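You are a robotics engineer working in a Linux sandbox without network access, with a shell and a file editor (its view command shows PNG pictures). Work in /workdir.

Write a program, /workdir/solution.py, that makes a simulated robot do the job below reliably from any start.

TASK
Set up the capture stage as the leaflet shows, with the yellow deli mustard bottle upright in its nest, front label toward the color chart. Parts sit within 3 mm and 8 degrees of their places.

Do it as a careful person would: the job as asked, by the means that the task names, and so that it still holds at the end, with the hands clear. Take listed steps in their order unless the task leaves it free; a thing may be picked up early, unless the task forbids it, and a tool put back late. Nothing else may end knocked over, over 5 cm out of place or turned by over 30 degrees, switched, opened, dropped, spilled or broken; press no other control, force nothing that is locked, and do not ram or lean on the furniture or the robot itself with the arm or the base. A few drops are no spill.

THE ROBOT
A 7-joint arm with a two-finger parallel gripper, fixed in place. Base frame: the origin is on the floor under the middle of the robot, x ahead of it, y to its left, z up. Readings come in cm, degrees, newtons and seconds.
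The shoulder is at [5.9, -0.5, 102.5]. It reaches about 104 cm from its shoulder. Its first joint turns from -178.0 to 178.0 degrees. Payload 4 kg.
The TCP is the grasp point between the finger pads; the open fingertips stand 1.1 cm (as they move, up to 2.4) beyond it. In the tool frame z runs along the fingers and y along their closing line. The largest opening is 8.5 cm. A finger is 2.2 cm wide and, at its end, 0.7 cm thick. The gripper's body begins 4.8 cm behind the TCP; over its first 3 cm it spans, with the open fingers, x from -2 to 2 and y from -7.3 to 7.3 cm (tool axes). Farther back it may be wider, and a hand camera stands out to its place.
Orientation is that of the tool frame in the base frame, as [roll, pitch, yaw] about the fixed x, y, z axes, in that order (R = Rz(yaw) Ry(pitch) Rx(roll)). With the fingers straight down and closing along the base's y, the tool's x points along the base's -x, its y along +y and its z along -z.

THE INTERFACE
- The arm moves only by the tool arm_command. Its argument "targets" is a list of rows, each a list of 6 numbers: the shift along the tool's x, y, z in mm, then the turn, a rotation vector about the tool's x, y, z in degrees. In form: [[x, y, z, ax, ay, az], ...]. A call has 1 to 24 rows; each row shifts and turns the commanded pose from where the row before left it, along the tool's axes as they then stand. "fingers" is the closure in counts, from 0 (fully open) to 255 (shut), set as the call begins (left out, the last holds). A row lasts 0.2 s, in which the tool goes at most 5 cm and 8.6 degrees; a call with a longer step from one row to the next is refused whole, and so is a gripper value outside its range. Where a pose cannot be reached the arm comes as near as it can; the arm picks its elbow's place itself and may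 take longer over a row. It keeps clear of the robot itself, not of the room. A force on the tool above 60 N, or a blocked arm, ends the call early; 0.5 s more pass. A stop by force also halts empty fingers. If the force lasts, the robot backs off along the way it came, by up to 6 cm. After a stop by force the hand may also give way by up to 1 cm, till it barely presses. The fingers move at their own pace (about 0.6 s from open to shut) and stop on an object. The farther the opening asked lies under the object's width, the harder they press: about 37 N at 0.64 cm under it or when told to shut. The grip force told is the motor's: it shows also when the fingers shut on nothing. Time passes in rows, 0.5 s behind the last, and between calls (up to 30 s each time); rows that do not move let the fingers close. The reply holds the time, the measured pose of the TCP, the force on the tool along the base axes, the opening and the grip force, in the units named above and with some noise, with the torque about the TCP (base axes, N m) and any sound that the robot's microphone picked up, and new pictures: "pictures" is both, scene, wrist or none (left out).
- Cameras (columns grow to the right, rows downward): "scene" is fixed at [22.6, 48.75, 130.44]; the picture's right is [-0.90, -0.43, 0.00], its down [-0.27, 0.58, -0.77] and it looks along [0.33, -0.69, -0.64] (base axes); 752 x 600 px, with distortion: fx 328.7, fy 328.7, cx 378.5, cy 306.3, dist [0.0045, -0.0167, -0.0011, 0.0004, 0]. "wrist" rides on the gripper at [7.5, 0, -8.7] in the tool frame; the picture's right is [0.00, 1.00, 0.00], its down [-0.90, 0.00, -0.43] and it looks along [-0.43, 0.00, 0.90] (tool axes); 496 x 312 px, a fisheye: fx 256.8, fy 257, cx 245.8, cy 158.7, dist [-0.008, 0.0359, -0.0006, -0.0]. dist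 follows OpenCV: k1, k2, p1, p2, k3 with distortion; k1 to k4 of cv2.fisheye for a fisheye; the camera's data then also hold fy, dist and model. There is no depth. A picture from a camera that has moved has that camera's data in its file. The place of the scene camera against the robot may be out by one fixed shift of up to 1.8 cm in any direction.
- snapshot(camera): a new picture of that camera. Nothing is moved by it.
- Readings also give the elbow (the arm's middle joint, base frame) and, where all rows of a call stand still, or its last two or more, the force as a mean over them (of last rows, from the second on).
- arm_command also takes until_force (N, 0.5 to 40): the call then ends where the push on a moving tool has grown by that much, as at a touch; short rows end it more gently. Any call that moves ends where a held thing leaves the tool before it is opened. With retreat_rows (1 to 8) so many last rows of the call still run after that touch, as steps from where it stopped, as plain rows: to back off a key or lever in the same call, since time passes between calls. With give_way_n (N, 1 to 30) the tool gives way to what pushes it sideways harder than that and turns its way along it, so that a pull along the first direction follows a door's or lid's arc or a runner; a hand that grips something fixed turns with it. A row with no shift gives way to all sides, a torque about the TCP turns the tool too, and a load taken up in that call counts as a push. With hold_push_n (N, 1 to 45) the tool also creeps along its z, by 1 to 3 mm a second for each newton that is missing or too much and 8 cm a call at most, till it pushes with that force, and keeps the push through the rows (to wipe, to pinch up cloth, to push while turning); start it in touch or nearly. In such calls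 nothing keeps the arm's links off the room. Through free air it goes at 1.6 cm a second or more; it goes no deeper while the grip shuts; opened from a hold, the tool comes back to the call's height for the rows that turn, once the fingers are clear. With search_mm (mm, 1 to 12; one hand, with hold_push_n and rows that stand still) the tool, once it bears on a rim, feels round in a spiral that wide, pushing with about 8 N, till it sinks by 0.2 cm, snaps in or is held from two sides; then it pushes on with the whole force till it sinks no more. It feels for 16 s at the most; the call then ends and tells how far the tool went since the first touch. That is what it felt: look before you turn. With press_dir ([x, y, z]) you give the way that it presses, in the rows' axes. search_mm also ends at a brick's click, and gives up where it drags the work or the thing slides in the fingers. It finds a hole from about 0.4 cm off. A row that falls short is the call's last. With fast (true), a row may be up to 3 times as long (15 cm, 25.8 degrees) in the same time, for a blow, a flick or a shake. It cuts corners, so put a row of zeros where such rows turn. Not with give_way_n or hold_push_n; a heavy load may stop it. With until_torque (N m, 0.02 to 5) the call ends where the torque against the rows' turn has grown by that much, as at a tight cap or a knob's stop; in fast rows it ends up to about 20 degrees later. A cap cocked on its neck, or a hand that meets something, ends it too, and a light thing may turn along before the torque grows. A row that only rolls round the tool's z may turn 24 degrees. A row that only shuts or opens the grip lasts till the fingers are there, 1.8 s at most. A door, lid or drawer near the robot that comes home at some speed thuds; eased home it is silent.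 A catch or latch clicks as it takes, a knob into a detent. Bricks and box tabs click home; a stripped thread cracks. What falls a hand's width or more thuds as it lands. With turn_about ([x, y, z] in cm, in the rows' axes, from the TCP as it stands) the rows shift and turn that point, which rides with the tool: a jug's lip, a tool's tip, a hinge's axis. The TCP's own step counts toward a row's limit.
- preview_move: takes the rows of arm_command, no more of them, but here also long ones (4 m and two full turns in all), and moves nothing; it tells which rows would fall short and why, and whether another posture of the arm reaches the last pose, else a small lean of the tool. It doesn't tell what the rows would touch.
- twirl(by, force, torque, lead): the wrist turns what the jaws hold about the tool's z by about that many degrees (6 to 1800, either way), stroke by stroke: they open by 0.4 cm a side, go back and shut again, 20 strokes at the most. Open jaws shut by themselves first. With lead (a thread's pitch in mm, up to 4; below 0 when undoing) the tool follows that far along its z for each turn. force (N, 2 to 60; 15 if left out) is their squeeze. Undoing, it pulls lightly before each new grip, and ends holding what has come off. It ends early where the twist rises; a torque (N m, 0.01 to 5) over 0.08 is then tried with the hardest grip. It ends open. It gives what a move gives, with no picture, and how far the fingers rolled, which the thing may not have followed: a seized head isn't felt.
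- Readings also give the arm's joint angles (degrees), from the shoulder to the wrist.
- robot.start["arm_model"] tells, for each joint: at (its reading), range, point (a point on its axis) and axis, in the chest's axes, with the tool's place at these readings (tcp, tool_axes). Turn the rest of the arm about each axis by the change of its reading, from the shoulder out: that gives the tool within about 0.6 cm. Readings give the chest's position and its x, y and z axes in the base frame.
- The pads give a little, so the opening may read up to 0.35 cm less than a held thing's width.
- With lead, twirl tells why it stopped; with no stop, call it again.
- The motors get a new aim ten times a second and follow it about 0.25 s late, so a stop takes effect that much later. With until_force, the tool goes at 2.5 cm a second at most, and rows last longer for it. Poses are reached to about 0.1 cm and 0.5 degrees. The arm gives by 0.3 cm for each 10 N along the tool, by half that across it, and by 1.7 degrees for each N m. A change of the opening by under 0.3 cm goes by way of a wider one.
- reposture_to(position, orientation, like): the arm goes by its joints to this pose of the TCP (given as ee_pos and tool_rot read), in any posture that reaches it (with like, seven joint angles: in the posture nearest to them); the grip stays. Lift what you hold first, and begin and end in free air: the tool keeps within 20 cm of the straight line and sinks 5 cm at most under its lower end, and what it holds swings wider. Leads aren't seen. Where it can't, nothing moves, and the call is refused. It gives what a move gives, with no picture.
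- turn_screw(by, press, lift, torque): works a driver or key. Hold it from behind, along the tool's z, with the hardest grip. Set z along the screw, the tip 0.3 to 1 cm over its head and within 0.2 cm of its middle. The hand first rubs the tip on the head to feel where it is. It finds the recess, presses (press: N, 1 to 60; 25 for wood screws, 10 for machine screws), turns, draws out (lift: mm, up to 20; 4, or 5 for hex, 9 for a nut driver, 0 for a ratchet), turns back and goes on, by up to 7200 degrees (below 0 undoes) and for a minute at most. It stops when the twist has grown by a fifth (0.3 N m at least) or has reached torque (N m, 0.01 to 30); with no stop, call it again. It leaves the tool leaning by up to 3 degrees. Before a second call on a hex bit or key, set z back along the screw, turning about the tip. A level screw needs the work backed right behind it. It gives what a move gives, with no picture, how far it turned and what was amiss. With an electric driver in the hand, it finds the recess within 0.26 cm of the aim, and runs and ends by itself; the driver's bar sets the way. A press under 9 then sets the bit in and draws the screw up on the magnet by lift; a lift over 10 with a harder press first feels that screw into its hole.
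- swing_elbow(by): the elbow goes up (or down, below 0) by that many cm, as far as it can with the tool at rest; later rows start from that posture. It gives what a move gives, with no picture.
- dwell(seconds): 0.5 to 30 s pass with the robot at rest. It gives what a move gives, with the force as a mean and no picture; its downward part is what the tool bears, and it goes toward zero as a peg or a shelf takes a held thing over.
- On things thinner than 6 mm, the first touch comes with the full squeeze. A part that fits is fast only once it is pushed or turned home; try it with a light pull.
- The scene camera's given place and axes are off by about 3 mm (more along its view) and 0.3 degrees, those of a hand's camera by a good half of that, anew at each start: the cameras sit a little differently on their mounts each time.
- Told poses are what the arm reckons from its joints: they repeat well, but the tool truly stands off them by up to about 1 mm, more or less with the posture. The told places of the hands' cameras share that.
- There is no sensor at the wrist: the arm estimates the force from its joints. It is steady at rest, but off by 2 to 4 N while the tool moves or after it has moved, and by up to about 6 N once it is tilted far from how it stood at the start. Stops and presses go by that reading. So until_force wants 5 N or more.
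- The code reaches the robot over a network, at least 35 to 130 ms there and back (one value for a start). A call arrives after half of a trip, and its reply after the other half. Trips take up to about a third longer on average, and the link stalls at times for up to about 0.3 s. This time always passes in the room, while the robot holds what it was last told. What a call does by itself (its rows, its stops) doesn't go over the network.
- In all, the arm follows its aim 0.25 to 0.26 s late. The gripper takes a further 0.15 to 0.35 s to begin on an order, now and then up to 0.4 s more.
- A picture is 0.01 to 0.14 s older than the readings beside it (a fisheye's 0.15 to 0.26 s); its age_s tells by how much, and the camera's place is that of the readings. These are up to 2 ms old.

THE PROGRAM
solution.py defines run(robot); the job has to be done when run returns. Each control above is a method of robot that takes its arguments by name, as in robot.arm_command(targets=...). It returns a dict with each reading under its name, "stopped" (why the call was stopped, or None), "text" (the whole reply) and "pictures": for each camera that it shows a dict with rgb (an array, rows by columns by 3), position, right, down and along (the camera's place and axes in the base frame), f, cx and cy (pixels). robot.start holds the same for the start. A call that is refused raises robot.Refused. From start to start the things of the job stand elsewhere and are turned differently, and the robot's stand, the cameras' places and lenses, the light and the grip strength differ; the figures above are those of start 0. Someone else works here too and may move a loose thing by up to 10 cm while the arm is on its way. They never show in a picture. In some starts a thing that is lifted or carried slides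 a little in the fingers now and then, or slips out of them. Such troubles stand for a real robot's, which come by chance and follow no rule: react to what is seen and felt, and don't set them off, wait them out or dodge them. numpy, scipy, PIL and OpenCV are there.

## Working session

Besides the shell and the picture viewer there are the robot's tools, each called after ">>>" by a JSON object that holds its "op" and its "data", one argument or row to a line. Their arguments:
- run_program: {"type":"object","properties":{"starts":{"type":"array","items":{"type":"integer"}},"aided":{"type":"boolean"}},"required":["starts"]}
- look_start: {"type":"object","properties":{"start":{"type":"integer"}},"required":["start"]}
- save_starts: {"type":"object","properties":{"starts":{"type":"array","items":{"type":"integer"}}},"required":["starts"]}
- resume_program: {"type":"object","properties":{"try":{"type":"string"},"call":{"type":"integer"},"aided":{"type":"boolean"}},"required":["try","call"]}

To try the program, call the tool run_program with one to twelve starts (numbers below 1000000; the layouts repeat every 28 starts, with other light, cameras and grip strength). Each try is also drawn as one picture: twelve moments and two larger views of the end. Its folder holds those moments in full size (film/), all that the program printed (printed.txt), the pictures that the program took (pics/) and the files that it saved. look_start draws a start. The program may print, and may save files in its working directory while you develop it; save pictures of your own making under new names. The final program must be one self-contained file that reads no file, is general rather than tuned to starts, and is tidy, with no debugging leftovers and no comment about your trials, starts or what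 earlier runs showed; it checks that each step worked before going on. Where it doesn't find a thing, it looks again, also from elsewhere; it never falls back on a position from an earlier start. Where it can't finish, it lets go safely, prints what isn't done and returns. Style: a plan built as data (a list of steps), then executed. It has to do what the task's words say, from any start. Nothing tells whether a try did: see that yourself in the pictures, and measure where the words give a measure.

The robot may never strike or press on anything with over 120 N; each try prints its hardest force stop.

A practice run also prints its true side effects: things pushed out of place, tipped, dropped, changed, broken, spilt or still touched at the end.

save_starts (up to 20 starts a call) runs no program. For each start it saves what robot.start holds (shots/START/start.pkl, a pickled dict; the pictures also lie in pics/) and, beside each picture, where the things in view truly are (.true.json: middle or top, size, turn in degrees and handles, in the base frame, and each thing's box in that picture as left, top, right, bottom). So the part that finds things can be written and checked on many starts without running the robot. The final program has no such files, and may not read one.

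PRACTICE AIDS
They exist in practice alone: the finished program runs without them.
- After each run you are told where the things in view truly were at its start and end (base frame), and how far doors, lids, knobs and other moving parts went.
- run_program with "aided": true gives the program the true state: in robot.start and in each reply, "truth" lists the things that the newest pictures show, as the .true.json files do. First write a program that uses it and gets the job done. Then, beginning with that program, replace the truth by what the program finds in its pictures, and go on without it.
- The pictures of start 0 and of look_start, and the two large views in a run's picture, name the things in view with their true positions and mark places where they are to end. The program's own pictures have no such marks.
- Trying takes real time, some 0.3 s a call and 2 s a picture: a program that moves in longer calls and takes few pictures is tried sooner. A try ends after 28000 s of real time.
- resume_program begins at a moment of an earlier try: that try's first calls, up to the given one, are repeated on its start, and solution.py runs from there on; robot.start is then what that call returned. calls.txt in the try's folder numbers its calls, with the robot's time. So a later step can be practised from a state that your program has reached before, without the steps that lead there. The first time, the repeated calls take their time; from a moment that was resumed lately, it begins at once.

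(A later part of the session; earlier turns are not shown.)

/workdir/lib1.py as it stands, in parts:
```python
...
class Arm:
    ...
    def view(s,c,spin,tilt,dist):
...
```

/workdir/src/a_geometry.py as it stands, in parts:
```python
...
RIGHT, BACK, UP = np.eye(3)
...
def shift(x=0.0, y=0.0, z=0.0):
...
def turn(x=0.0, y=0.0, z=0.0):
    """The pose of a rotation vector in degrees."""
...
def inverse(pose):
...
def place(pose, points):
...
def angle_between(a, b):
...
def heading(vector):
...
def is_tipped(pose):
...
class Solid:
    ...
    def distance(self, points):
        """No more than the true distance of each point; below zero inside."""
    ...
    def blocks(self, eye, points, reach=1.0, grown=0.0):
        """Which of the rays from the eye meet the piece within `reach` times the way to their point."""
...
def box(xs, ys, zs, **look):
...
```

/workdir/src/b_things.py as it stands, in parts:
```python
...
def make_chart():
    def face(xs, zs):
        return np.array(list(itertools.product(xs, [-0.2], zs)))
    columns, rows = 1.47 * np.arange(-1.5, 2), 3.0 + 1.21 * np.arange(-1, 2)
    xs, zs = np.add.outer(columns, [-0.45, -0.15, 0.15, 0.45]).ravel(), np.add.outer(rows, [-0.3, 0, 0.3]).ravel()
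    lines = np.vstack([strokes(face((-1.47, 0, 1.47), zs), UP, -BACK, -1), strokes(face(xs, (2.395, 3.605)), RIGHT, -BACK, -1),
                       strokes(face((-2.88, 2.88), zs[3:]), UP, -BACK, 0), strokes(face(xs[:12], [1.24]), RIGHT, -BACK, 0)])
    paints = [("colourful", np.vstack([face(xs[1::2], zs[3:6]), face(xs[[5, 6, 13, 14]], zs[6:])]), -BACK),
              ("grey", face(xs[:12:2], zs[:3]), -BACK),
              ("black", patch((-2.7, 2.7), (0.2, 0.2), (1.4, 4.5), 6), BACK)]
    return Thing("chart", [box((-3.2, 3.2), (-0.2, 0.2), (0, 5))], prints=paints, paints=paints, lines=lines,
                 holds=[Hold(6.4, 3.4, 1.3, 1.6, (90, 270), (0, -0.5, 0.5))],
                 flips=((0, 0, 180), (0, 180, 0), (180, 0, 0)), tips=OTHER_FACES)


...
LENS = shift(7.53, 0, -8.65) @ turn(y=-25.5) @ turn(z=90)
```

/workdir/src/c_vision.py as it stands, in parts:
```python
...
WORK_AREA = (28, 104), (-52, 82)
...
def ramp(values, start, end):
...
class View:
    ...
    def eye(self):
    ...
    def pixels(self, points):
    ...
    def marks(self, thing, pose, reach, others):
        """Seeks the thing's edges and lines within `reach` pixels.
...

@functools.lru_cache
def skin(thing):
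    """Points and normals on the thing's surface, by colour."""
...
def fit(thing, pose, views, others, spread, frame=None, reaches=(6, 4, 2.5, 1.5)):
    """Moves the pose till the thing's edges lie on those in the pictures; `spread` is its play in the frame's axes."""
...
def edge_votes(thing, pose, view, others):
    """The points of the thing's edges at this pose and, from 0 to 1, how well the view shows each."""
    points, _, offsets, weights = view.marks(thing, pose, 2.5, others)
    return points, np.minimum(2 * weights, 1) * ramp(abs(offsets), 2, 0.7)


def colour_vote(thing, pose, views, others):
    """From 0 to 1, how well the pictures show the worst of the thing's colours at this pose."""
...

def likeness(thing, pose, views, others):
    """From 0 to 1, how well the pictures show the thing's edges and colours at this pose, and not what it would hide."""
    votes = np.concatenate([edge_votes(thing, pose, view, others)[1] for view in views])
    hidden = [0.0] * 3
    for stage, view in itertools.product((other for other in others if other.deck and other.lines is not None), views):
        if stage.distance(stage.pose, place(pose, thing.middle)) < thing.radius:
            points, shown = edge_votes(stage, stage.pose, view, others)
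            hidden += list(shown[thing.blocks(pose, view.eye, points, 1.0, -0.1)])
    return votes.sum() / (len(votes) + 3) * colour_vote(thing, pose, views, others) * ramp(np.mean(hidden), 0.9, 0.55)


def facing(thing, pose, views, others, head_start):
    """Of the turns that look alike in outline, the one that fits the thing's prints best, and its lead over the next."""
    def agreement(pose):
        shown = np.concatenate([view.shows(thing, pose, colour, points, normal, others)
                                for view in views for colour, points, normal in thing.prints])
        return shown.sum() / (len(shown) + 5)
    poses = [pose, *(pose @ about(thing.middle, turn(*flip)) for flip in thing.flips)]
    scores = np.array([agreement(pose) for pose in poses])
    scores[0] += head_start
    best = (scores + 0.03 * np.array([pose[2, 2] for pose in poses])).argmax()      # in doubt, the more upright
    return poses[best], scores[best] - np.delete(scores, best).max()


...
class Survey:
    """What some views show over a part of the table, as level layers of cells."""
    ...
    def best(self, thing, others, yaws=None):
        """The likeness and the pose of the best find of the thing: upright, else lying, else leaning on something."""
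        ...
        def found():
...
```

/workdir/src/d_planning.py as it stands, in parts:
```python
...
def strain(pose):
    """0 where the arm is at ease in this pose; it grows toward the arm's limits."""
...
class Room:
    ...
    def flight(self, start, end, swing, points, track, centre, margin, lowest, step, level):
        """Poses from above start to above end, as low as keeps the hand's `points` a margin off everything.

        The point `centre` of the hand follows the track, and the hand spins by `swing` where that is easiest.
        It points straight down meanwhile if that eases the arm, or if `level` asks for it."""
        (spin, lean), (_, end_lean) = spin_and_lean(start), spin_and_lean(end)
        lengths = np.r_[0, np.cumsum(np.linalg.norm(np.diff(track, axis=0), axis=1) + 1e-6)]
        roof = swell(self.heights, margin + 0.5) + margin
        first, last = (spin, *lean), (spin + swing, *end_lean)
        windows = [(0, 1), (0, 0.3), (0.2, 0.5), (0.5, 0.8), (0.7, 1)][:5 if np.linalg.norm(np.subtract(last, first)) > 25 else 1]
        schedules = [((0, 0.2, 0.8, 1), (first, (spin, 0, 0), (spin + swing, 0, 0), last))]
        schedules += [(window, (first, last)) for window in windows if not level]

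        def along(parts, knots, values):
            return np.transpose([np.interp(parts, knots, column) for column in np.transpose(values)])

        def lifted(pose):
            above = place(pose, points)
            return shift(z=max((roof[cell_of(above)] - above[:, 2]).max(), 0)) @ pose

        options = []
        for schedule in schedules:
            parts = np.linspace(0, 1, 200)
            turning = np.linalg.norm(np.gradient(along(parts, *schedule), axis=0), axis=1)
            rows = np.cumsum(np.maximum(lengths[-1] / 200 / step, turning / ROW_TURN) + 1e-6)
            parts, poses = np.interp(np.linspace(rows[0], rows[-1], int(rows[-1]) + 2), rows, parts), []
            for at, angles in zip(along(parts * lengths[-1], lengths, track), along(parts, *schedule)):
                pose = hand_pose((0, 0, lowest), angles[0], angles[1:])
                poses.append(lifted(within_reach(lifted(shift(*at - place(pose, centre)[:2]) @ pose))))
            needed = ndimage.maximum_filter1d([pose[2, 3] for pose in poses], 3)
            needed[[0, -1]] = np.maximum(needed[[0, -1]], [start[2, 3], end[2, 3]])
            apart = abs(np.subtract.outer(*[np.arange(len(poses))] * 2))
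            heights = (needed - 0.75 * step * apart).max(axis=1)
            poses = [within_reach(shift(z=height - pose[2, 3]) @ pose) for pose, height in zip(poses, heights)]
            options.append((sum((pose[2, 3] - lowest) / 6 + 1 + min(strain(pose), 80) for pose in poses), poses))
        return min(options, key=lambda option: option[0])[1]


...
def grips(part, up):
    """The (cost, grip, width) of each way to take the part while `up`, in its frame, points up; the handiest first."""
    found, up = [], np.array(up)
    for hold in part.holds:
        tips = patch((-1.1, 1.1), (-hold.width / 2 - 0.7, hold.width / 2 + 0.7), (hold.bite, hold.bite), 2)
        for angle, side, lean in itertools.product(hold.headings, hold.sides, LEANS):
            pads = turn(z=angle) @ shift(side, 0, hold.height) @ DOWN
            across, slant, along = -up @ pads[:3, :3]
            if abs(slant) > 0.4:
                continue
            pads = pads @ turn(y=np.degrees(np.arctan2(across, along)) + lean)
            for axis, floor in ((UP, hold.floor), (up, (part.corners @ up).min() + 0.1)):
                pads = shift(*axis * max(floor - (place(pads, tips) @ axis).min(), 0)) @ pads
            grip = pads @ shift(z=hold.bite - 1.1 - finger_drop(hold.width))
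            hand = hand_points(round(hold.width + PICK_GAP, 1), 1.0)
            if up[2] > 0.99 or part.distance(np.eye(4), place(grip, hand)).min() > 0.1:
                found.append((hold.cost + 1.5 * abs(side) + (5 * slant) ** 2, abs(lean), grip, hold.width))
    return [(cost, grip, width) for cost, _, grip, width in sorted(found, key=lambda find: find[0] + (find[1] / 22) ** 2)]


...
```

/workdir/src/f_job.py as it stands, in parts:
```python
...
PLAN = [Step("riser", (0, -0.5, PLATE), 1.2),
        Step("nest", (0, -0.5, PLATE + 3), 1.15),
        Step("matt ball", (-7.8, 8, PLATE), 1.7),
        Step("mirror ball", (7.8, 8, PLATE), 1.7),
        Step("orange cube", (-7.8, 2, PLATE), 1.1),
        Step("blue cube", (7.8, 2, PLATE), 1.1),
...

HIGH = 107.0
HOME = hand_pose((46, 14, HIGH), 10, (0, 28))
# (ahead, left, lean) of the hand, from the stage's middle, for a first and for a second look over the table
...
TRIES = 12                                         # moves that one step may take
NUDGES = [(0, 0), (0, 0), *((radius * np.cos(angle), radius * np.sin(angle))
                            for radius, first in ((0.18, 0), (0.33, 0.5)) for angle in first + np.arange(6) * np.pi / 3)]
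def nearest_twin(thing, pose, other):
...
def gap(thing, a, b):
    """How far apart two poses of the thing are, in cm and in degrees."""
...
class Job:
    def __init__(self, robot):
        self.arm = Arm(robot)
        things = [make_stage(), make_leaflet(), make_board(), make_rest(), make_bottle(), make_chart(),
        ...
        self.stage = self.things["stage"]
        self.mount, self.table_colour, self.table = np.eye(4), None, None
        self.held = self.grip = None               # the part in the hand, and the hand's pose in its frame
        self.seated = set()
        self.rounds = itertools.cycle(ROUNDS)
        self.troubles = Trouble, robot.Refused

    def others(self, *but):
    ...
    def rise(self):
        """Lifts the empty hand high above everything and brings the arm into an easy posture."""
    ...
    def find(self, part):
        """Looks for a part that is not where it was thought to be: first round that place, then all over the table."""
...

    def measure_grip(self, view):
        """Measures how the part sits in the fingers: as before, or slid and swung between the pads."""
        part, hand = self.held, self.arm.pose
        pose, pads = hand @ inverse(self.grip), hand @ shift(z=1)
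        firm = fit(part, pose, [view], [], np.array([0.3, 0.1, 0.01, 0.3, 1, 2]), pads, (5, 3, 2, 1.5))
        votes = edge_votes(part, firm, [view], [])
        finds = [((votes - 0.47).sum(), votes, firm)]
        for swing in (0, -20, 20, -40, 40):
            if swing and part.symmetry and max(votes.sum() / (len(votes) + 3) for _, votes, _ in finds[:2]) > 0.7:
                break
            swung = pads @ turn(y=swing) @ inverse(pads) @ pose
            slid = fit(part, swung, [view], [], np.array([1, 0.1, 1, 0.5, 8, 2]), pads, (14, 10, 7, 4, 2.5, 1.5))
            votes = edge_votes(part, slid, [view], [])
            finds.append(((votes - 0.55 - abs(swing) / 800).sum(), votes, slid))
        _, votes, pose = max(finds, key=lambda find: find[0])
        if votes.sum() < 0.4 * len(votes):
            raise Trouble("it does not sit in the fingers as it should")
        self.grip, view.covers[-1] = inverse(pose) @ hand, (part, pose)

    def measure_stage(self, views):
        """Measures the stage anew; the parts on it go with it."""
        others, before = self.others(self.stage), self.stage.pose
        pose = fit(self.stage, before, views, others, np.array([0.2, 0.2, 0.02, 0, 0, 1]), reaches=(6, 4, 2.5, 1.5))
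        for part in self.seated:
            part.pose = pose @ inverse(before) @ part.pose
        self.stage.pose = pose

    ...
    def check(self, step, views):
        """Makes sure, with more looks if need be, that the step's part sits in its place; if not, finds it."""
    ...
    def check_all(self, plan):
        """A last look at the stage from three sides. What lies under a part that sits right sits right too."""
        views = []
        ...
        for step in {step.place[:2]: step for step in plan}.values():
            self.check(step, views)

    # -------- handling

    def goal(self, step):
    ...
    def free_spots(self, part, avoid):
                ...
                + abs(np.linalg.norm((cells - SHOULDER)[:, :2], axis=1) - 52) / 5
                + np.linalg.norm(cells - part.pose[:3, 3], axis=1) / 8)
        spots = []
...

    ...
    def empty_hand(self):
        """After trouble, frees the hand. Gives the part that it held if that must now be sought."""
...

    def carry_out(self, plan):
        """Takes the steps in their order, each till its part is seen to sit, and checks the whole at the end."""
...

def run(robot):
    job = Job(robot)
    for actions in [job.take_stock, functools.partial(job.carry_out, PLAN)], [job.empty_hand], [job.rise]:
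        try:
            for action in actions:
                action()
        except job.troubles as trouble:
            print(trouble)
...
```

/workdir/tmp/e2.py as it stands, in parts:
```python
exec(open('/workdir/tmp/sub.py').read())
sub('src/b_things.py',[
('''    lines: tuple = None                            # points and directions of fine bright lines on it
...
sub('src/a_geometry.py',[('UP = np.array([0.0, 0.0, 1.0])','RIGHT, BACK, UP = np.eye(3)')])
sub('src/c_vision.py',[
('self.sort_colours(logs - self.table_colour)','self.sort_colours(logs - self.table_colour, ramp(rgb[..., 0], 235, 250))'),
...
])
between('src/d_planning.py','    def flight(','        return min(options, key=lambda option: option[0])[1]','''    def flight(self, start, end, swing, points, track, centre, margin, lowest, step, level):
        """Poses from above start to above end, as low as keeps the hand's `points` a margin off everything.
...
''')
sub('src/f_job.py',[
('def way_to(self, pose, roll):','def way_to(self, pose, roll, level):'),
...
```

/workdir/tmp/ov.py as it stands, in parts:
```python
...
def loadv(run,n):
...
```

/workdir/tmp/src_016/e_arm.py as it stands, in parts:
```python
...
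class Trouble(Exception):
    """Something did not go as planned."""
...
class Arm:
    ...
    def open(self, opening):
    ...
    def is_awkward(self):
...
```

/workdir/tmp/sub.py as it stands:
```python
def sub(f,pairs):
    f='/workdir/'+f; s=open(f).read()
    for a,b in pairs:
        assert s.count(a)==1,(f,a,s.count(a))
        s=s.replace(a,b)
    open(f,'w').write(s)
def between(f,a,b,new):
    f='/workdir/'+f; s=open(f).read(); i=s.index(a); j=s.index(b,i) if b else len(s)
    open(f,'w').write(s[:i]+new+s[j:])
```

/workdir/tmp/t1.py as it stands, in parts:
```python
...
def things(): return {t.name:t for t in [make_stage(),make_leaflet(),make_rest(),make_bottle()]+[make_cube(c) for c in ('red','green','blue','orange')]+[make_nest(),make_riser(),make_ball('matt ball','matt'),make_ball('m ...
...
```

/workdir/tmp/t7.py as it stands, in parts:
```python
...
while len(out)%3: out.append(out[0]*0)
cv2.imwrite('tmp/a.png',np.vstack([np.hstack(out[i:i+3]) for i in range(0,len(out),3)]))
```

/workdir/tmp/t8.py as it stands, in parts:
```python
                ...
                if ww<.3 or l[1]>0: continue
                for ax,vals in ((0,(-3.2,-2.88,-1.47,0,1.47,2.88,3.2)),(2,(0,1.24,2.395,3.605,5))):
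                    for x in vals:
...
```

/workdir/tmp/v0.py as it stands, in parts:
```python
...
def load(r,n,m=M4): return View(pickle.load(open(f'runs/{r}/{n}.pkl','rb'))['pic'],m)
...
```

```bash
cd /workdir && cat > tmp/e3.py <<'EOF'
exec(open('/workdir/tmp/sub.py').read())
sub('src/b_things.py',[('1.47 * np.arange(-1.5, 2), 3.0 + 1.21 *','1.45 * np.arange(-1.5, 2), 3.0 + 1.2 *'),('(-1.47, 0, 1.47)','(-1.45, 0, 1.45)'),('(2.395, 3.605)','(2.4, 3.6)'),('(-2.88, 2.88)','(-2.82, 2.82)'),('[1.24]','[1.26]'),
('box((-3.2, 3.2), (-0.2, 0.2), (0, 5))','box((-3.16, 3.16), (-0.2, 0.2), (0.03, 4.97))')])
EOF
python3 tmp/e3.py; sed -i 's/((0,(-3.2,-2.88,-1.47,0,1.47,2.88,3.2)),(2,(0,1.24,2.395,3.605,5)))/((0,(-3.16,-2.82,-1.45,0,1.45,2.82,3.16)),(2,(0.03,1.26,2.4,3.6,4.97)))/' tmp/t8.py; python3 tmp/t8.py | tail -28
cat > tmp/t9.py <<'EOF'
# in-hand measurement under wrong priors
exec(open('tmp/ov.py').read().split("if __name__")[0])
import os
np.set_printoptions(suppress=True,precision=2,linewidth=200)
def truepose(t,T,near):
    if T['tilt']>3: return None
    P=shift(*T['centre'])@turn(z=T['yaw'])@shift(*-t.middle)
    return nearest_twin(t,P,near) if t.symmetry else shift(*T['centre']-place(near,t.middle))@near
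cases=[]
for f in sorted(glob.glob(f'runs/{sys.argv[1]}_start*/')):
    n=1
    while os.path.exists(f+f'v{n}.pkl'):
        d=pickle.load(open(f+f'v{n}.pkl','rb'))
        if d['held'] and d['held'] in d['truth']: cases.append((f.split('/')[1],n))
        n+=1
cases=cases[int(sys.argv[2])::int(sys.argv[3])]
stat=collections.defaultdict(list); rng=np.random.default_rng(0); t0=time.time()
for run,n in cases:
    d,J,v=loadv(run,n); t=J.held; T=d['truth'][t.name]
    class A: pose=d['pose']
    J.arm=A; P=truepose(t,T,t.pose); pads=A.pose@shift(z=1)
    pri={'asrun':t.pose}
    if P is not None:
        pri['small']=shift(z=.33)@P
        pri['swing']=pads@shift(rng.normal(0,.2),0,-.3)@turn(y=rng.choice([-1,1])*rng.uniform(8,25))@inverse(pads)@P
        pri['big']=pads@shift(rng.uniform(-1.8,1.8),0,-rng.uniform(.5,1.5))@inverse(pads)@P
    for k,p in pri.items():
        J.grip=inverse(p)@A.pose; v.covers[-1]=(t,p)
        try: J.measure_grip(v)
        except Trouble: print(run,n,t.name,k,'TROUBLE'); stat[t.name.split()[-1],k].append((9,9,9)); continue
        q=A.pose@inverse(J.grip); e=place(q,t.middle)-T['centre']; tl=abs(angle_between(q[:3,2],UP)-T['tilt'])
        foot=np.linalg.norm((q[:3,3]-P[:3,3])[:2]) if P is not None and T['tilt']==0 else np.linalg.norm(e[:2])
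        stat[t.name.split()[-1],k].append((foot,abs(e[2]),tl))
        if np.linalg.norm(e)>.45 or tl>5: print(run,n,t.name,k,e,f'tilt {tl:.1f}')
for k in sorted(stat): a=np.array(stat[k]); print(k,len(a),'med',np.median(a,0),'p90',np.percentile(a,90,0))
print(time.time()-t0)
EOF
cat > tmp/e4.py <<'EOF'
exec(open('/workdir/tmp/sub.py').read())
between('src/f_job.py','    def measure_grip','    def measure_stage','''    def measure_grip(self, view):
        """Measures how the part sits in the fingers: as before, or slid and swung between the pads."""
        part, hand = self.held, self.arm.pose
        before, pads, finds = hand @ inverse(self.grip), hand @ shift(z=1), []

        def note(pose, doubt):
            votes = edge_votes(part, pose, view, [])[1]
            finds.append((votes, colour_vote(part, pose, [view], []), doubt, pose))

        def likeliest():
            colour = max(find[1] for find in finds) + 1e-6
            return max(finds, key=lambda find: (find[0] * find[1] / colour - find[2]).sum())

        note(fit(part, before, [view], [], np.array([0.3, 0.1, 0.01, 0.3, 1, 2]), pads, (5, 3, 2, 1.5)), 0.47)
        for k, (across, down, swing) in enumerate(SLIDES):
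            pose = pads @ shift(across, 0, down) @ turn(y=swing) @ inverse(pads) @ before
            note(fit(part, pose, [view], [], np.array([1, 0.1, 1, 0.5, 8, 2]), pads, (12, 9, 6, 4, 2.5, 1.5)), 0.55 + k / 300)
            votes, colour, _, pose = likeliest()
            if votes.sum() / (len(votes) + 3) > 0.85 and colour > 0.7 and part.symmetry:
                break
        if votes.sum() <= 0.45 * len(votes):
            raise Trouble("it does not sit in the fingers as it should")
        self.grip, view.covers[-1] = inverse(pose) @ hand, (part, pose)

''')
sub('src/f_job.py',[('NUDGES = [','''# how a part may have gone between the pads: across the fingers, along them, and the angle by which it swung
SLIDES = [(0, 0, 0), (0, 0.3, -12), (0, 0.3, 12), (0, 0.3, -25), (0, 0.3, 25), (0, 1.2, 0), (1, 1, 0), (-1, 1, 0),
          (2, 1.4, 0), (-2, 1.4, 0), (0, 0.3, -42), (0, 0.3, 42)]
NUDGES = [''')])
EOF
python3 tmp/e4.py; (python3 tmp/t9.py '01[46]' 0 4 > tmp/o1.txt &  python3 tmp/t9.py '016' 1 2 > tmp/o2.txt; wait); cat tmp/o1.txt; grep -v med tmp/o2.txt
```

```text
014_start4/ 53 chart [-0.05 -0.    0.04] [-0.71  0.12 -0.01] like 0.83 0.97 0.89
014_start4/ 54 None [-0.08  0.03  0.05] [-0.12 -0.07 -0.8 ] like 0.78 0.97 0.97
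014_start5/ 46 None [-0.01  0.05  0.02] [ 0.52  0.07 -0.14] like 0.80 1.0 0.97
014_start5/ 47 chart [-0.05  0.02  0.01] [ 0.56 -0.2   0.05] like 0.93 1.0 0.98
014_start5/ 48 chart [-0.02  0.03  0.04] [-0.12 -1.09  0.13] like 0.96 0.98 0.98
014_start5/ 49 None [0.03 0.05 0.  ] [ 0.35 -0.03 -0.31] like 0.97 0.99 0.98
014_start5/ 50 None [-0.01  0.03 -0.02] [ 0.26 -0.05 -0.42] like 0.96 0.99 0.98
014_start5/ 51 chart [ 0.03  0.06 -0.04] [ 0.56 -0.09 -0.29] like 0.97 0.98 0.98
014_start6/ 47 None [-0.08  0.02  0.02] [ 0.27 -0.18 -0.14] like 0.75 0.99 0.97
014_start6/ 48 chart [-0.11  0.03  0.05] [ 0.26 -0.21 -0.06] like 0.91 0.99 0.97
014_start6/ 49 chart [-0.09 -0.    0.02] [-0.52 -0.18  0.35] like 0.84 0.98 0.92
014_start6/ 50 None [-0.11  0.03  0.05] [-0.01 -0.15 -0.19] like 0.82 0.98 0.97
016_start2/ 51 None [-0.04 -0.   -0.01] [ 0.16 -0.08  0.02] like 0.77 0.99 0.97
016_start2/ 52 chart [-0.03 -0.03  0.03] [0.83 0.05 0.24] like 0.94 0.98 0.97
016_start5/ 60 None [0.02 0.06 0.01] [ 0.46  0.06 -0.12] like 0.76 1.0 0.98
016_start7/ 91 None [-0.    0.03 -0.04] [ 0.33 -0.34  0.08] like 0.51 0.95 0.95
(0, -3.16) 493 -0.004
(0, -2.82) 174 0.0
(0, -1.45) 261 0.003
(0, 0) 261 0.004
(0, 1.45) 261 0.001
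(0, 2.82) 180 -0.007
(0, 3.16) 516 0.0
(2, 0.03) 781 0.008
(2, 1.26) 359 -0.003
(2, 2.4) 479 -0.012
(2, 3.6) 479 0.0
(2, 4.97) 958 -0.001
014_start1 24 mirror ball swing [ 1.91 -1.44  0.94] tilt 49.0
014_start1 32 blue cube asrun [-0.01  0.32 -0.09] tilt 17.5
014_start1 32 blue cube swing [-0.01  0.31 -0.08] tilt 17.5
014_start1 40 red cube big [0.02 0.2  0.18] tilt 10.3
014_start1 49 chart big [-0.2   0.05  0.  ] tilt 6.6
014_start3 14 nest small [0.03 0.49 1.  ] tilt 45.7
014_start4 16 nest asrun [-0.27  0.49  0.93] tilt 45.7
014_start4 16 nest small [-0.27  0.5   1.01] tilt 45.4
014_start4 32 orange cube swing [ 0.33 -0.    0.16] tilt 16.7
014_start5 24 mirror ball swing [-0.8  -0.47  0.03] tilt 16.6
014_start5 24 mirror ball big [-0.24 -0.13 -0.77] tilt 0.7
014_start5 40 red cube big [ 0.05 -0.25  0.26] tilt 5.4
014_start6 14 nest swing [0.12 0.53 1.1 ] tilt 46.1
014_start6 14 nest big [0.15 0.58 1.19] tilt 47.0
014_start6 22 mirror ball swing [-0.07 -0.38 -0.53] tilt 1.7
014_start6 31 blue cube swing [-0.08  0.31 -0.11] tilt 17.3
014_start6 39 red cube big [0.04 0.08 0.13] tilt 10.2
016_start2 14 nest big [-0.02  0.45  1.03] tilt 45.0
016_start2 22 mirror ball big [-0.08 -0.24  0.81] tilt 0.2
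016_start2 30 blue cube big [-0.22  0.07  0.29] tilt 7.3
016_start5 34 green cube small [ 0.12 -0.39  0.3 ] tilt 19.5
016_start5 34 green cube swing [-0.13  0.42 -0.38] tilt 18.7
016_start5 34 green cube big [-0.14  0.45 -0.38] tilt 15.4
016_start7 28 mirror ball small [ 0.14  0.35 -0.35] tilt 0.6
016_start7 28 mirror ball swing [ 0.13  0.34 -0.33] tilt 0.3
016_start7 66 green cube swing [-0.   -0.74 -0.06] tilt 40.3
016_start7 77 red cube big [ 0.31 -0.58  0.23] tilt 5.6
('ball', 'asrun') 8 med [0.08 0.03 0.35] p90 [0.21 0.12 0.88]
('ball', 'big') 8 med [0.19 0.21 0.31] p90 [0.29 0.78 1.24]
('ball', 'small') 8 med [0.14 0.27 0.5 ] p90 [0.28 0.36 1.14]
('ball', 'swing') 8 med [0.3  0.32 1.23] p90 [ 3.46  0.65 26.3 ]
('bottle', 'asrun') 5 med [0.09 0.03 0.51] p90 [0.22 0.11 1.3 ]
('bottle', 'big') 5 med [0.1  0.06 0.6 ] p90 [0.21 0.14 1.18]
('bottle', 'small') 5 med [0.09 0.11 0.57] p90 [0.21 0.17 1.17]
('bottle', 'swing') 5 med [0.09 0.12 0.57] p90 [0.21 0.18 1.06]
('chart', 'asrun') 4 med [0.04 0.03 0.42] p90 [0.1  0.06 0.73]
('chart', 'big') 4 med [0.08 0.06 0.43] p90 [0.18 0.07 4.73]
('chart', 'small') 4 med [0.06 0.04 0.41] p90 [0.1  0.07 0.5 ]
('chart', 'swing') 4 med [0.06 0.04 0.51] p90 [0.1  0.07 0.63]
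('cube', 'asrun') 18 med [0.11 0.03 0.57] p90 [0.17 0.07 0.7 ]
('cube', 'big') 18 med [0.13 0.09 1.63] p90 [ 0.42  0.27 10.22]
('cube', 'small') 18 med [0.1  0.06 1.11] p90 [0.16 0.19 2.08]
('cube', 'swing') 18 med [0.13 0.05 1.1 ] p90 [ 0.81  0.13 17.87]
('nest', 'asrun') 8 med [0.11 0.12 0.51] p90 [ 0.3   0.4  14.33]
('nest', 'big') 8 med [0.13 0.14 1.08] p90 [ 0.57  1.08 45.58]
('nest', 'small') 8 med [0.15 0.11 0.67] p90 [ 0.56  1.   45.49]
('nest', 'swing') 8 med [0.13 0.12 0.75] p90 [ 0.32  0.46 14.79]
('riser', 'asrun') 3 med [0.14 0.08 0.49] p90 [0.16 0.14 0.98]
('riser', 'big') 3 med [0.14 0.07 0.45] p90 [0.17 0.14 1.06]
('riser', 'small') 3 med [0.13 0.07 0.46] p90 [0.17 0.14 0.97]
('riser', 'swing') 3 med [0.14 0.08 0.4 ] p90 [0.16 0.14 0.97]
43.08913850784302
016_start2 23 mirror ball small [-0.63  0.76  0.06] tilt 16.3
016_start2 23 mirror ball swing [-0.64  0.76  0.06] tilt 16.3
016_start2 31 blue cube big [ 0.28 -0.34 -0.36] tilt 4.4
016_start5 19 matt ball small [-1.23 -1.14  0.61] tilt 36.0
016_start5 19 matt ball big [0.8  0.68 0.19] tilt 18.2
016_start5 23 mirror ball small [-0.15  0.19 -0.54] tilt 3.5
016_start5 23 mirror ball swing [-1.92  1.31  1.17] tilt 51.7
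016_start5 23 mirror ball big [-0.28  0.23 -0.99] tilt 2.4
016_start5 27 orange cube big [0.27 0.24 0.43] tilt 6.6
016_start5 31 blue cube big [ 0.25 -0.22  0.24] tilt 7.5
016_start5 35 green cube small [-0.04 -0.58  0.43] tilt 20.3
016_start5 47 bottle asrun [-0.04  0.19 -1.34] tilt 5.4
016_start5 53 bottle asrun [ 0.02  0.31 -0.43] tilt 7.8
016_start7 25 matt ball swing [-1.91 -0.53  0.61] tilt 38.3
016_start7 25 matt ball big [-0.2  -0.02  0.59] tilt 3.5
016_start7 29 mirror ball small [0.62 1.47 0.28] tilt 27.1
016_start7 29 mirror ball swing [0.61 1.47 0.28] tilt 27.1
016_start7 57 green cube asrun [ 0.04 -0.84 -0.36] tilt 34.2
25.74825096130371
```

```bash
cd /workdir && cat > tmp/b2.py <<'EOF'
exec(open('tmp/t9.py').read().split("cases=[]")[0])
def draw(v,t,pose,ref,label):
    im=v.lens['rgb'][:,:,::-1].copy(); P,vt=edge_votes(t,pose,v,[]); uv=v.pixels(P); al=v.pixels(place(ref,t.corners)); c=(al.min(0)+al.max(0))/2; size=max(np.ptp(al,axis=0).max()*1.3,110); sc=260/size
    M=np.array([[sc,0,130-c[0]*sc],[0,sc,130-c[1]*sc]]); im=cv2.warpAffine(im,M,(260,260),flags=cv2.INTER_CUBIC)
    for p,w in zip((uv-c)*sc+130,vt): cv2.circle(im,tuple(p.round().astype(int)),1,(0,255,0) if w>.5 else (255,0,255),-1)
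    cv2.putText(im,f'{label} {vt.mean():.2f}/{len(vt)} c{colour_vote(t,pose,[v],[]):.2f}',(3,14),0,.45,(0,255,255),1); return im
ims=[]
for a in sys.argv[1:]:
    run,n,k=a.split(':'); d,J,v=loadv(run,n); t=J.held; T=d['truth'][t.name]
    class A: pose=d['pose']
    J.arm=A; P=truepose(t,T,t.pose); pads=A.pose@shift(z=1); P=t.pose if P is None else P
    p={'asrun':t.pose,'small':shift(z=.33)@P}[k]; J.grip=inverse(p)@A.pose; v.covers[-1]=(t,p)
    try: J.measure_grip(v)
    except Trouble: pass
    q=A.pose@inverse(J.grip); Q=fit(t,P,[v],[],np.array([.3,.1,.3,.5,2,2]),pads,(4,2.5,1.5))
    ims.append(np.vstack([draw(v,t,Q,P,'true'),draw(v,t,q,P,'got')]))
cv2.imwrite('tmp/a.png',np.hstack(ims))
EOF
python3 tmp/b2.py 014_start4:16:asrun 014_start1:32:asrun 016_start5:34:small 016_start2:23:small 016_start5:19:small 016_start7:29:small
```

```text
(no output)
```

View /workdir/tmp/a.png

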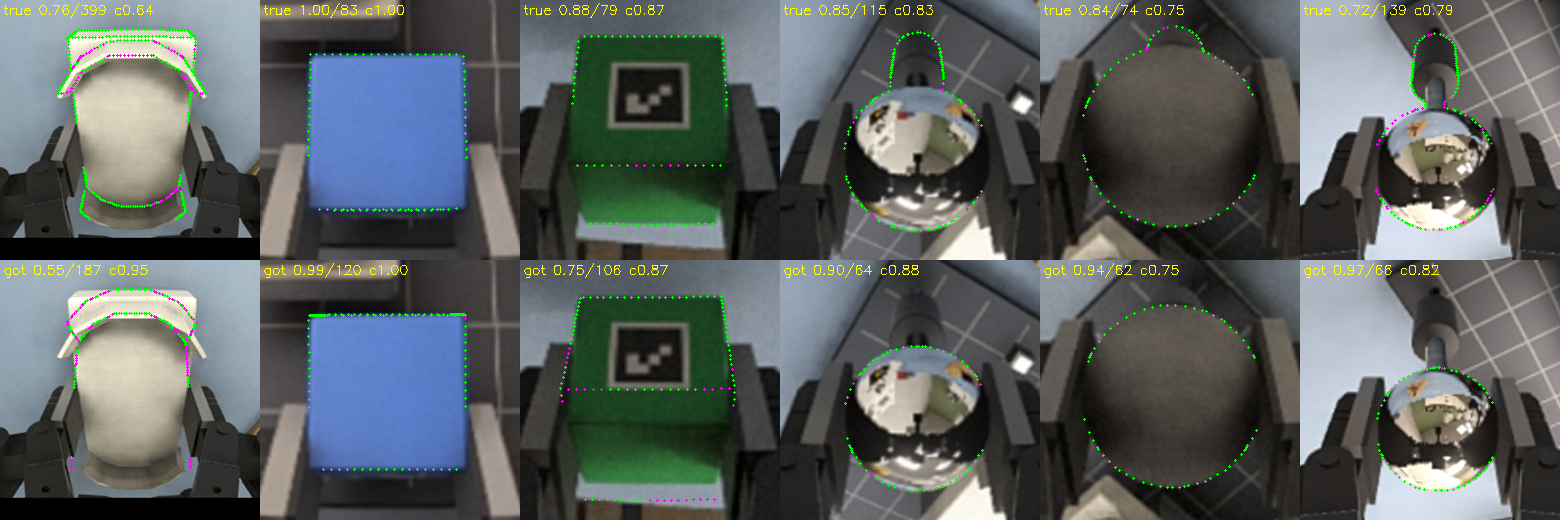

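```bash
cd /workdir && cat > tmp/e4.py <<'EOF'
exec(open('/workdir/tmp/sub.py').read())
between('src/f_job.py','    def measure_grip','    def measure_stage','''    def measure_grip(self, view):
        """Measures how the part sits in the fingers: as before, sunk a little, or slid and swung between the pads."""
        part, hand = self.held, self.arm.pose
        before, pads, finds = hand @ inverse(self.grip), hand @ shift(z=1), []

        def attempt(pose, play, reaches, doubt):
            pose = fit(part, pose, [view], [], np.array(play), pads, reaches)
            doubt += np.linalg.norm((inverse(pads) @ pose @ inverse(before) @ pads)[:3, 3]) / 25 + gap(part, pose, before)[1] / 400
            finds.append((edge_votes(part, pose, view, [])[1], colour_vote(part, pose, [view], []), doubt, pose))

        def likeliest():
            enough = 0.8 * max(find[1] for find in finds) + 1e-6
            return max(finds, key=lambda find: (find[0] * min(find[1] / enough, 1) - find[2]).sum())

        attempt(before, (0.3, 0.1, 0.01, 0.3, 1, 2), (5, 3, 2, 1.5), 0.45)
        attempt(shift(z=-0.3) @ before, (0.3, 0.1, 0.2, 0.5, 4, 2), (6, 4, 2.5, 1.5), 0.48)
        votes, colour, _, pose = likeliest()
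        if votes.sum() < 0.8 * (len(votes) + 3) or colour < 0.6:
            for across, down, swing in SLIDES:
                pose = pads @ shift(across, 0, down) @ turn(y=swing) @ inverse(pads) @ before
                attempt(pose, (1, 0.1, 1, 0.5, 6, 2), (10, 7, 4, 2.5, 1.5), 0.52)
            votes, _, _, pose = likeliest()
        if votes.sum() <= 0.45 * len(votes):
            raise Trouble("it does not sit in the fingers as it should")
        self.grip, view.covers[-1] = inverse(pose) @ hand, (part, pose)

''')
between('src/f_job.py','SLIDES = [','NUDGES = [','''SLIDES = [*((0, 0.3, swing) for swing in (0, -8, 8, -16, 16, -26, 26, -40, 40)),
          *((across, down, 0) for across in (-2, -1, 0, 1, 2) for down in (0.7, 1.5))]
''')
sub('src/c_vision.py',[('''    points, _, offsets, weights = view.marks(thing, pose, 2.5, others)
    return points, np.minimum(2 * weights, 1) * ramp(abs(offsets), 2, 0.7)
''','''    points, _, offsets, weights = view.marks(thing, pose, 2.5, others)
    single = np.ones(len(points), bool)
    single[KDTree(view.pixels(points)).query_pairs(1.5, output_type="ndarray")[:, 1]] = False
    return points[single], (np.minimum(2 * weights, 1) * ramp(abs(offsets), 2, 0.7))[single]
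''')])
EOF
python3 tmp/e4.py; (python3 tmp/t9.py '01[46]' 0 2 > tmp/o1.txt &  python3 tmp/t9.py '01[46]' 1 2 > tmp/o2.txt; wait); cat tmp/o1.txt; grep -v med tmp/o2.txt
```

```text
014_start1 40 red cube big [-0.08 -0.85 -0.63] tilt 3.2
014_start3 18 matt ball swing [-0.68 -0.1   0.09] tilt 12.1
014_start3 38 red cube swing [-0.17 -0.18 -0.12] tilt 7.0
014_start5 16 nest swing [ 0.04 -0.18  0.43] tilt 3.8
014_start5 20 matt ball swing [0.9  0.73 0.17] tilt 21.0
014_start5 24 mirror ball swing [ 0.5   0.18 -0.09] tilt 10.7
014_start5 36 green cube swing [-0.01 -0.35 -0.04] tilt 14.2
014_start5 36 green cube big [ 0.03 -0.18 -0.11] tilt 5.4
014_start5 40 red cube swing [ 0.06 -0.02  0.29] tilt 16.0
014_start5 40 red cube big [ 0.05 -0.15  0.52] tilt 5.4
014_start6 31 blue cube swing [0.06 0.03 0.31] tilt 10.3
016_start2 22 mirror ball swing [-0.18  0.13 -0.39] tilt 1.0
016_start2 34 green cube swing [ 0.16 -0.49 -0.37] tilt 14.2
016_start5 18 matt ball swing [-1.2  -0.31  0.25] tilt 25.0
016_start7 28 mirror ball small [ 0.14  0.36 -0.35] tilt 0.6
016_start7 28 mirror ball swing [ 0.16  0.31 -0.54] tilt 0.7
016_start7 28 mirror ball big [ 0.14  0.35 -0.33] tilt 0.6
016_start7 89 bottle swing [-0.15  0.44 -0.06] tilt 7.0
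('ball', 'asrun') 16 med [0.11 0.05 0.35] p90 [0.17 0.21 0.68]
('ball', 'big') 16 med [0.11 0.06 0.37] p90 [0.16 0.26 0.7 ]
('ball', 'small') 16 med [0.1  0.05 0.42] p90 [0.16 0.23 0.88]
('ball', 'swing') 16 med [0.15 0.09 0.63] p90 [ 2.31  0.32 16.55]
('bottle', 'asrun') 12 med [0.1  0.03 0.47] p90 [0.21 0.16 1.18]
('bottle', 'big') 11 med [0.09 0.06 0.43] p90 [0.19 0.17 0.81]
('bottle', 'small') 11 med [0.1  0.05 0.6 ] p90 [0.3  0.14 0.82]
('bottle', 'swing') 11 med [0.1  0.09 0.57] p90 [0.27 0.19 1.54]
('chart', 'asrun') 6 med [0.04 0.03 0.62] p90 [0.13 0.07 1.18]
('chart', 'big') 6 med [0.07 0.02 0.48] p90 [0.09 0.07 0.77]
('chart', 'small') 6 med [0.04 0.02 0.47] p90 [0.09 0.06 0.78]
('chart', 'swing') 6 med [0.07 0.02 0.47] p90 [0.11 0.14 1.89]
('cube', 'asrun') 38 med [0.12 0.03 0.47] p90 [0.18 0.11 0.79]
('cube', 'big') 37 med [0.12 0.06 1.  ] p90 [0.25 0.16 2.19]
('cube', 'small') 37 med [0.1  0.04 0.71] p90 [0.19 0.12 1.2 ]
('cube', 'swing') 37 med [0.12 0.08 1.22] p90 [0.24 0.18 8.31]
('nest', 'asrun') 10 med [0.11 0.15 1.12] p90 [0.21 0.18 1.48]
('nest', 'big') 10 med [0.15 0.1  0.8 ] p90 [0.3  0.17 1.5 ]
('nest', 'small') 10 med [0.1  0.09 0.63] p90 [0.18 0.12 1.16]
('nest', 'swing') 10 med [0.11 0.11 0.95] p90 [0.19 0.19 1.62]
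('riser', 'asrun') 10 med [0.15 0.09 0.31] p90 [0.24 0.17 0.75]
('riser', 'big') 10 med [0.15 0.08 0.45] p90 [0.27 0.15 0.83]
('riser', 'small') 10 med [0.13 0.05 0.39] p90 [0.26 0.11 0.76]
('riser', 'swing') 10 med [0.15 0.07 0.35] p90 [0.28 0.16 0.74]
107.25329852104187
014_start3 19 matt ball swing [-0.52 -0.32  0.11] tilt 12.3
014_start3 19 matt ball big [-0.7  -0.37  0.21] tilt 16.3
014_start3 44 bottle swing [ 0.12 -0.16 -0.03] tilt 5.1
014_start4 45 red cube big [ 0.08  2.03 -0.84] tilt 15.2
014_start4 53 chart big [-0.16  0.04  0.24] tilt 5.9
014_start5 15 nest swing [ 0.19 -0.11  0.41] tilt 6.5
014_start5 15 nest big [ 0.19 -0.11  0.41] tilt 6.4
014_start5 19 matt ball swing [-1.04 -0.35  0.09] tilt 21.1
014_start5 23 mirror ball swing [-0.04 -0.05 -0.51] tilt 0.3
014_start5 23 mirror ball big [-0.06 -0.06 -0.57] tilt 0.4
014_start6 19 matt ball swing [-1.1  -0.25  0.22] tilt 20.6
014_start6 32 blue cube swing [ 0.02  0.   -0.06] tilt 6.7
016_start2 35 green cube swing [-0.   -0.37 -0.3 ] tilt 18.8
016_start5 15 nest big [ 0.09 -0.38  0.28] tilt 0.8
016_start5 19 matt ball swing [0.8  0.67 0.17] tilt 18.2
016_start5 23 mirror ball swing [-0.99  0.74  0.32] tilt 25.1
016_start5 23 mirror ball big [-0.05  0.09 -0.5 ] tilt 0.2
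016_start5 47 bottle asrun [-0.04  0.14 -1.19] tilt 3.8
016_start5 53 bottle asrun [ 0.01  0.29 -0.54] tilt 7.8
016_start7 25 matt ball swing [0.68 0.21 0.05] tilt 15.5
016_start7 29 mirror ball swing [0.61 1.47 0.28] tilt 27.2
016_start7 57 green cube asrun [-0.   -2.03 -0.76] tilt 32.0
016_start7 80 red cube swing [-0.36  0.43 -0.34] tilt 17.7
97.46413064002991
```

```bash
cd /workdir && cat > tmp/e5.py <<'EOF'
exec(open('/workdir/tmp/sub.py').read())
between('src/c_vision.py','def likeness(','def facing(','''def showing_through(thing, pose, views, others):
    """From 0 to 1, how well the pictures show the stage's grid where the thing would hide it."""
    hidden = [0.0] * 3
    for other, view in itertools.product(others, views):
        if other.deck and other.lines is not None and other.distance(other.pose, place(pose, thing.middle)) < thing.radius:
            points, votes = edge_votes(other, other.pose, view, others)
            hidden += list(votes[thing.blocks(pose, view.eye, points, 1.0, -0.1)])
    return np.mean(hidden)


def likeness(thing, pose, views, others):
    """From 0 to 1, how well the pictures show the thing's edges and colours at this pose."""
    votes = np.concatenate([edge_votes(thing, pose, view, others)[1] for view in views])
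    like = votes.sum() / (len(votes) + 3) * colour_vote(thing, pose, views, others)
    if like and any(colour == "black" for colour, _, _ in thing.paints):
        like *= ramp(showing_through(thing, pose, views, others), 0.75, 0.45)
    return like


''')
sub('src/d_planning.py',[
('''            if up[2] > 0.99 or part.distance(np.eye(4), place(grip, hand)).min() > 0.1:
                found.append((hold.cost + 1.5 * abs(side) + (5 * slant) ** 2, abs(lean), grip, hold.width))
''','''            if up[2] > 0.99 or part.distance(np.eye(4), place(grip, hand)).min() > 0.1:
                cost = hold.cost + 1.5 * abs(side) + (5 * slant) ** 2 + blindness(part, hold, grip @ LENS)
                found.append((cost, abs(lean), grip, hold.width))
'''),
('''@functools.lru_cache
def grips(''','''def blindness(part, hold, lens):
    """The cost of a grip in which the part is near the picture's border, or in which a ball hides its own foot."""
    off_centre = angle_between(place(inverse(lens), part.middle), UP)
    off_axis = angle_between(lens[:3, 3] - hold.height * UP, UP)
    return float(4 * ramp(off_centre, 25, 40) + 2 * ramp(off_axis, 28, 18) * (not part.symmetry))


@functools.lru_cache
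def grips('''),
('[(0, 1), (0, 0.3), (0.2, 0.5), (0.5, 0.8), (0.7, 1)][:5 if','[(0, 1), (0, 0.05), (0, 0.3), (0.2, 0.5), (0.5, 0.8), (0.7, 1)][:6 if'),
('''            options.append((sum((pose[2, 3] - lowest) / 6 + 1 + min(strain(pose), 80) for pose in poses), poses))
''','''            options.append((sum(effort(pose) for pose in poses), poses))
'''),
('''        options = []
        for schedule in''','''        def effort(pose):
            overhang = np.linalg.norm(pose[:2, :3] @ centre)
            return 1 + (pose[2, 3] - lowest) / 6 + (overhang / 4) ** 2 + min(strain(pose), 80)

        options = []
        for schedule in'''),
])
sub('src/f_job.py',[('''                + np.linalg.norm(cells - part.pose[:3, 3], axis=1) / 8)''','''                + np.linalg.norm(cells - part.pose[:3, 3], axis=1) / (3 if is_tipped(part.pose) else 8))''')])
between('src/f_job.py','    def carry_out','def run(','''    def persist(self, name, action, is_done):
        """Repeats the action till it is done; after trouble it first frees the hand and finds what fell."""
        for _ in range(TRIES):
            if is_done():
                return
            try:
                lost = self.empty_hand()
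                if self.arm.is_awkward():
                    self.rise()
                if lost:
                    self.find(lost)
                action()
            except self.troubles as trouble:
                print(f"{name}: {trouble}")
        if not is_done():
            raise Trouble(f"{name}: giving up")

    def carry_out(self, plan):
        """Takes the steps in their order, each till its part is seen to sit, and checks the whole at the end."""
        self.persist("first look", self.take_stock, lambda: self.mount is not UNCALIBRATED)
        for _ in range(3):
            for step in plan:
                self.persist(step.part, lambda: self.attempt(step), lambda: self.things[step.part] in self.seated)
            self.checked = False
            self.persist("last look", lambda: self.check_all(plan), lambda: self.checked)
            if len(self.seated) == len(plan):
                return


''')
sub('src/f_job.py',[
('''    for actions in [job.take_stock, functools.partial(job.carry_out, PLAN)], [job.empty_hand], [job.rise]:
        try:
            for action in actions:
                action()
''','''    for action in functools.partial(job.carry_out, PLAN), job.empty_hand, job.rise:
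        try:
            action()
'''),
('''            self.check(step, views)

''','''            self.check(step, views)
        self.checked = True

'''),
('self.seated = set()\n','self.seated, self.checked = set(), False\n'),
('self.mount, self.table_colour, self.table = np.eye(4), None, None','self.mount, self.table_colour, self.table = UNCALIBRATED, None, None'),
('HIGH = 107.0\n','UNCALIBRATED = np.eye(4)\nHIGH = 107.0\n'),
])
EOF
python3 tmp/e5.py
cat > tmp/t10.py <<'EOF'
# usage: RUN_startN thing n,n,n [local]  -> Survey.best on these views
exec(open('tmp/ov.py').read().split("if __name__")[0])
np.set_printoptions(suppress=True,precision=2,linewidth=200)
for a in sys.argv[1:]:
    run,name,ns,*loc=a.split(':'); L=[loadv(run,n) for n in ns.split(',')]; d,J,_=L[-1]; vs=[l[2] for l in L]
    if loc and loc[0].isdigit(): J=loadv(run,loc[0])[1]
    t=[x for k,x in J.things.items() if k.startswith(name)][0]; T=[l[0]['truth'][t.name] for l in L if t.name in l[0]['truth']]; T=T[-1] if T else None
    area=WORK_AREA
    if loc and loc[0]=='l': x,y,_=place(t.pose,t.middle); area=((x-16,x+16),(y-16,y+16))
    t0=time.time(); like,p=Survey(vs,area).best(t,J.others(t))
    if p is not None and t.prints: p,lead=facing(t,p,vs,J.others(t),0)
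    else: lead=0
    print(a,f'like {like:.2f} lead {lead:.2f}',p is not None and (place(p,t.middle),round(heading(p[:,0])),round(angle_between(p[:3,2],UP))),T and (T['centre'],T['yaw'],T['tilt']),f'{time.time()-t0:.1f}s')
EOF
python3 tmp/t10.py 016_start7:orange:1,2,3,4,5,6:13 016_start7:orange:36,37,38:l 016_start7:orange:39:l 016_start5:chart:60:l 016_start5:chart:61,62,63:l 016_start5:chart:64,65,66:l 016_start5:chart:70,71,72:l 016_start7:chart:91:l 016_start7:chart:92:l 016_start2:chart:56,57,58:l 016_start2:chart:55:l 016_start2:chart:1,2,3,4,5,6:9 016_start5:chart:1,2,3,4,5,6:9 016_start7:chart:1,2,3,4,5,6:13
```

```text
016_start7:orange:1,2,3,4,5,6:13 like 0.59 lead 0.01 (array([63.35, 24.81, 75.47]), -115, 0) ([63.4, 24.7, 75.5], 155.0, 0) 6.4s
016_start7:orange:36,37,38:l like 0.70 lead 0.35 (array([63.3 , 24.75, 75.48]), -25, 0) ([63.4, 24.7, 75.5], 155.0, 0) 1.1s
016_start7:orange:39:l like 0.73 lead 0.26 (array([63.26, 24.77, 75.5 ]), -25, 0) ([63.4, 24.7, 75.5], 155.0, 0) 0.1s
016_start5:chart:60:l like 0.84 lead 0.07 (array([68.28, 14.64, 75.6 ]), -95, 90) ([68.0, -1.0, 77.4], -90.0, 0) 0.4s
016_start5:chart:61,62,63:l like 0.25 lead 0.22 (array([68.28, -0.51, 75.1 ]), -99, 90) ([68.0, -1.0, 77.4], -90.0, 0) 5.1s
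016_start5:chart:64,65,66:l like 0.28 lead 0.44 (array([67.74, -1.49, 75.1 ]), 112, 90) ([68.0, -1.0, 77.4], -90.0, 0) 5.0s
016_start5:chart:70,71,72:l like 0.12 lead 0.25 (array([45.11, 21.42, 76.5 ]), 87, 0) ([68.0, -1.0, 77.4], -90.0, 0) 4.7s
016_start7:chart:91:l like 0.26 lead 0.14 (array([ 73.18, -15.18,  77.37]), 121, 180) ([74.4, -15.5, 77.4], -83.0, 0) 1.2s
016_start7:chart:92:l like 0.51 lead 0.00 (array([65.45,  2.85, 75.6 ]), -90, 90) ([74.4, -15.5, 77.4], -83.0, 0) 1.4s
016_start2:chart:56,57,58:l like 0.34 lead 0.34 (array([56.05, 10.7 , 75.57]), 90, 73) ([53.9, 10.8, 76.4], -91.0, 109) 4.7s
016_start2:chart:55:l like 0.25 lead 0.31 (array([53.43, 18.26, 75.6 ]), -2, 90) ([53.9, 10.8, 76.4], -91.0, 109) 1.6s
016_start2:chart:1,2,3,4,5,6:9 like 0.29 lead 0.05 (array([60.71, -6.05, 75.1 ]), 73, 90) ([61.0, -6.6, 77.4], -82.0, 0) 7.6s
016_start5:chart:1,2,3,4,5,6:9 like 0.72 lead -0.00 (array([64.07, 12.33, 76.83]), -4, 59) ([68.0, -1.0, 77.4], -90.0, 0) 9.3s
016_start7:chart:1,2,3,4,5,6:13 like 0.35 lead 0.01 (array([ 74.19, -14.59,  75.1 ]), 72, 90) ([74.4, -15.5, 77.4], -83.0, 0) 7.7s
```

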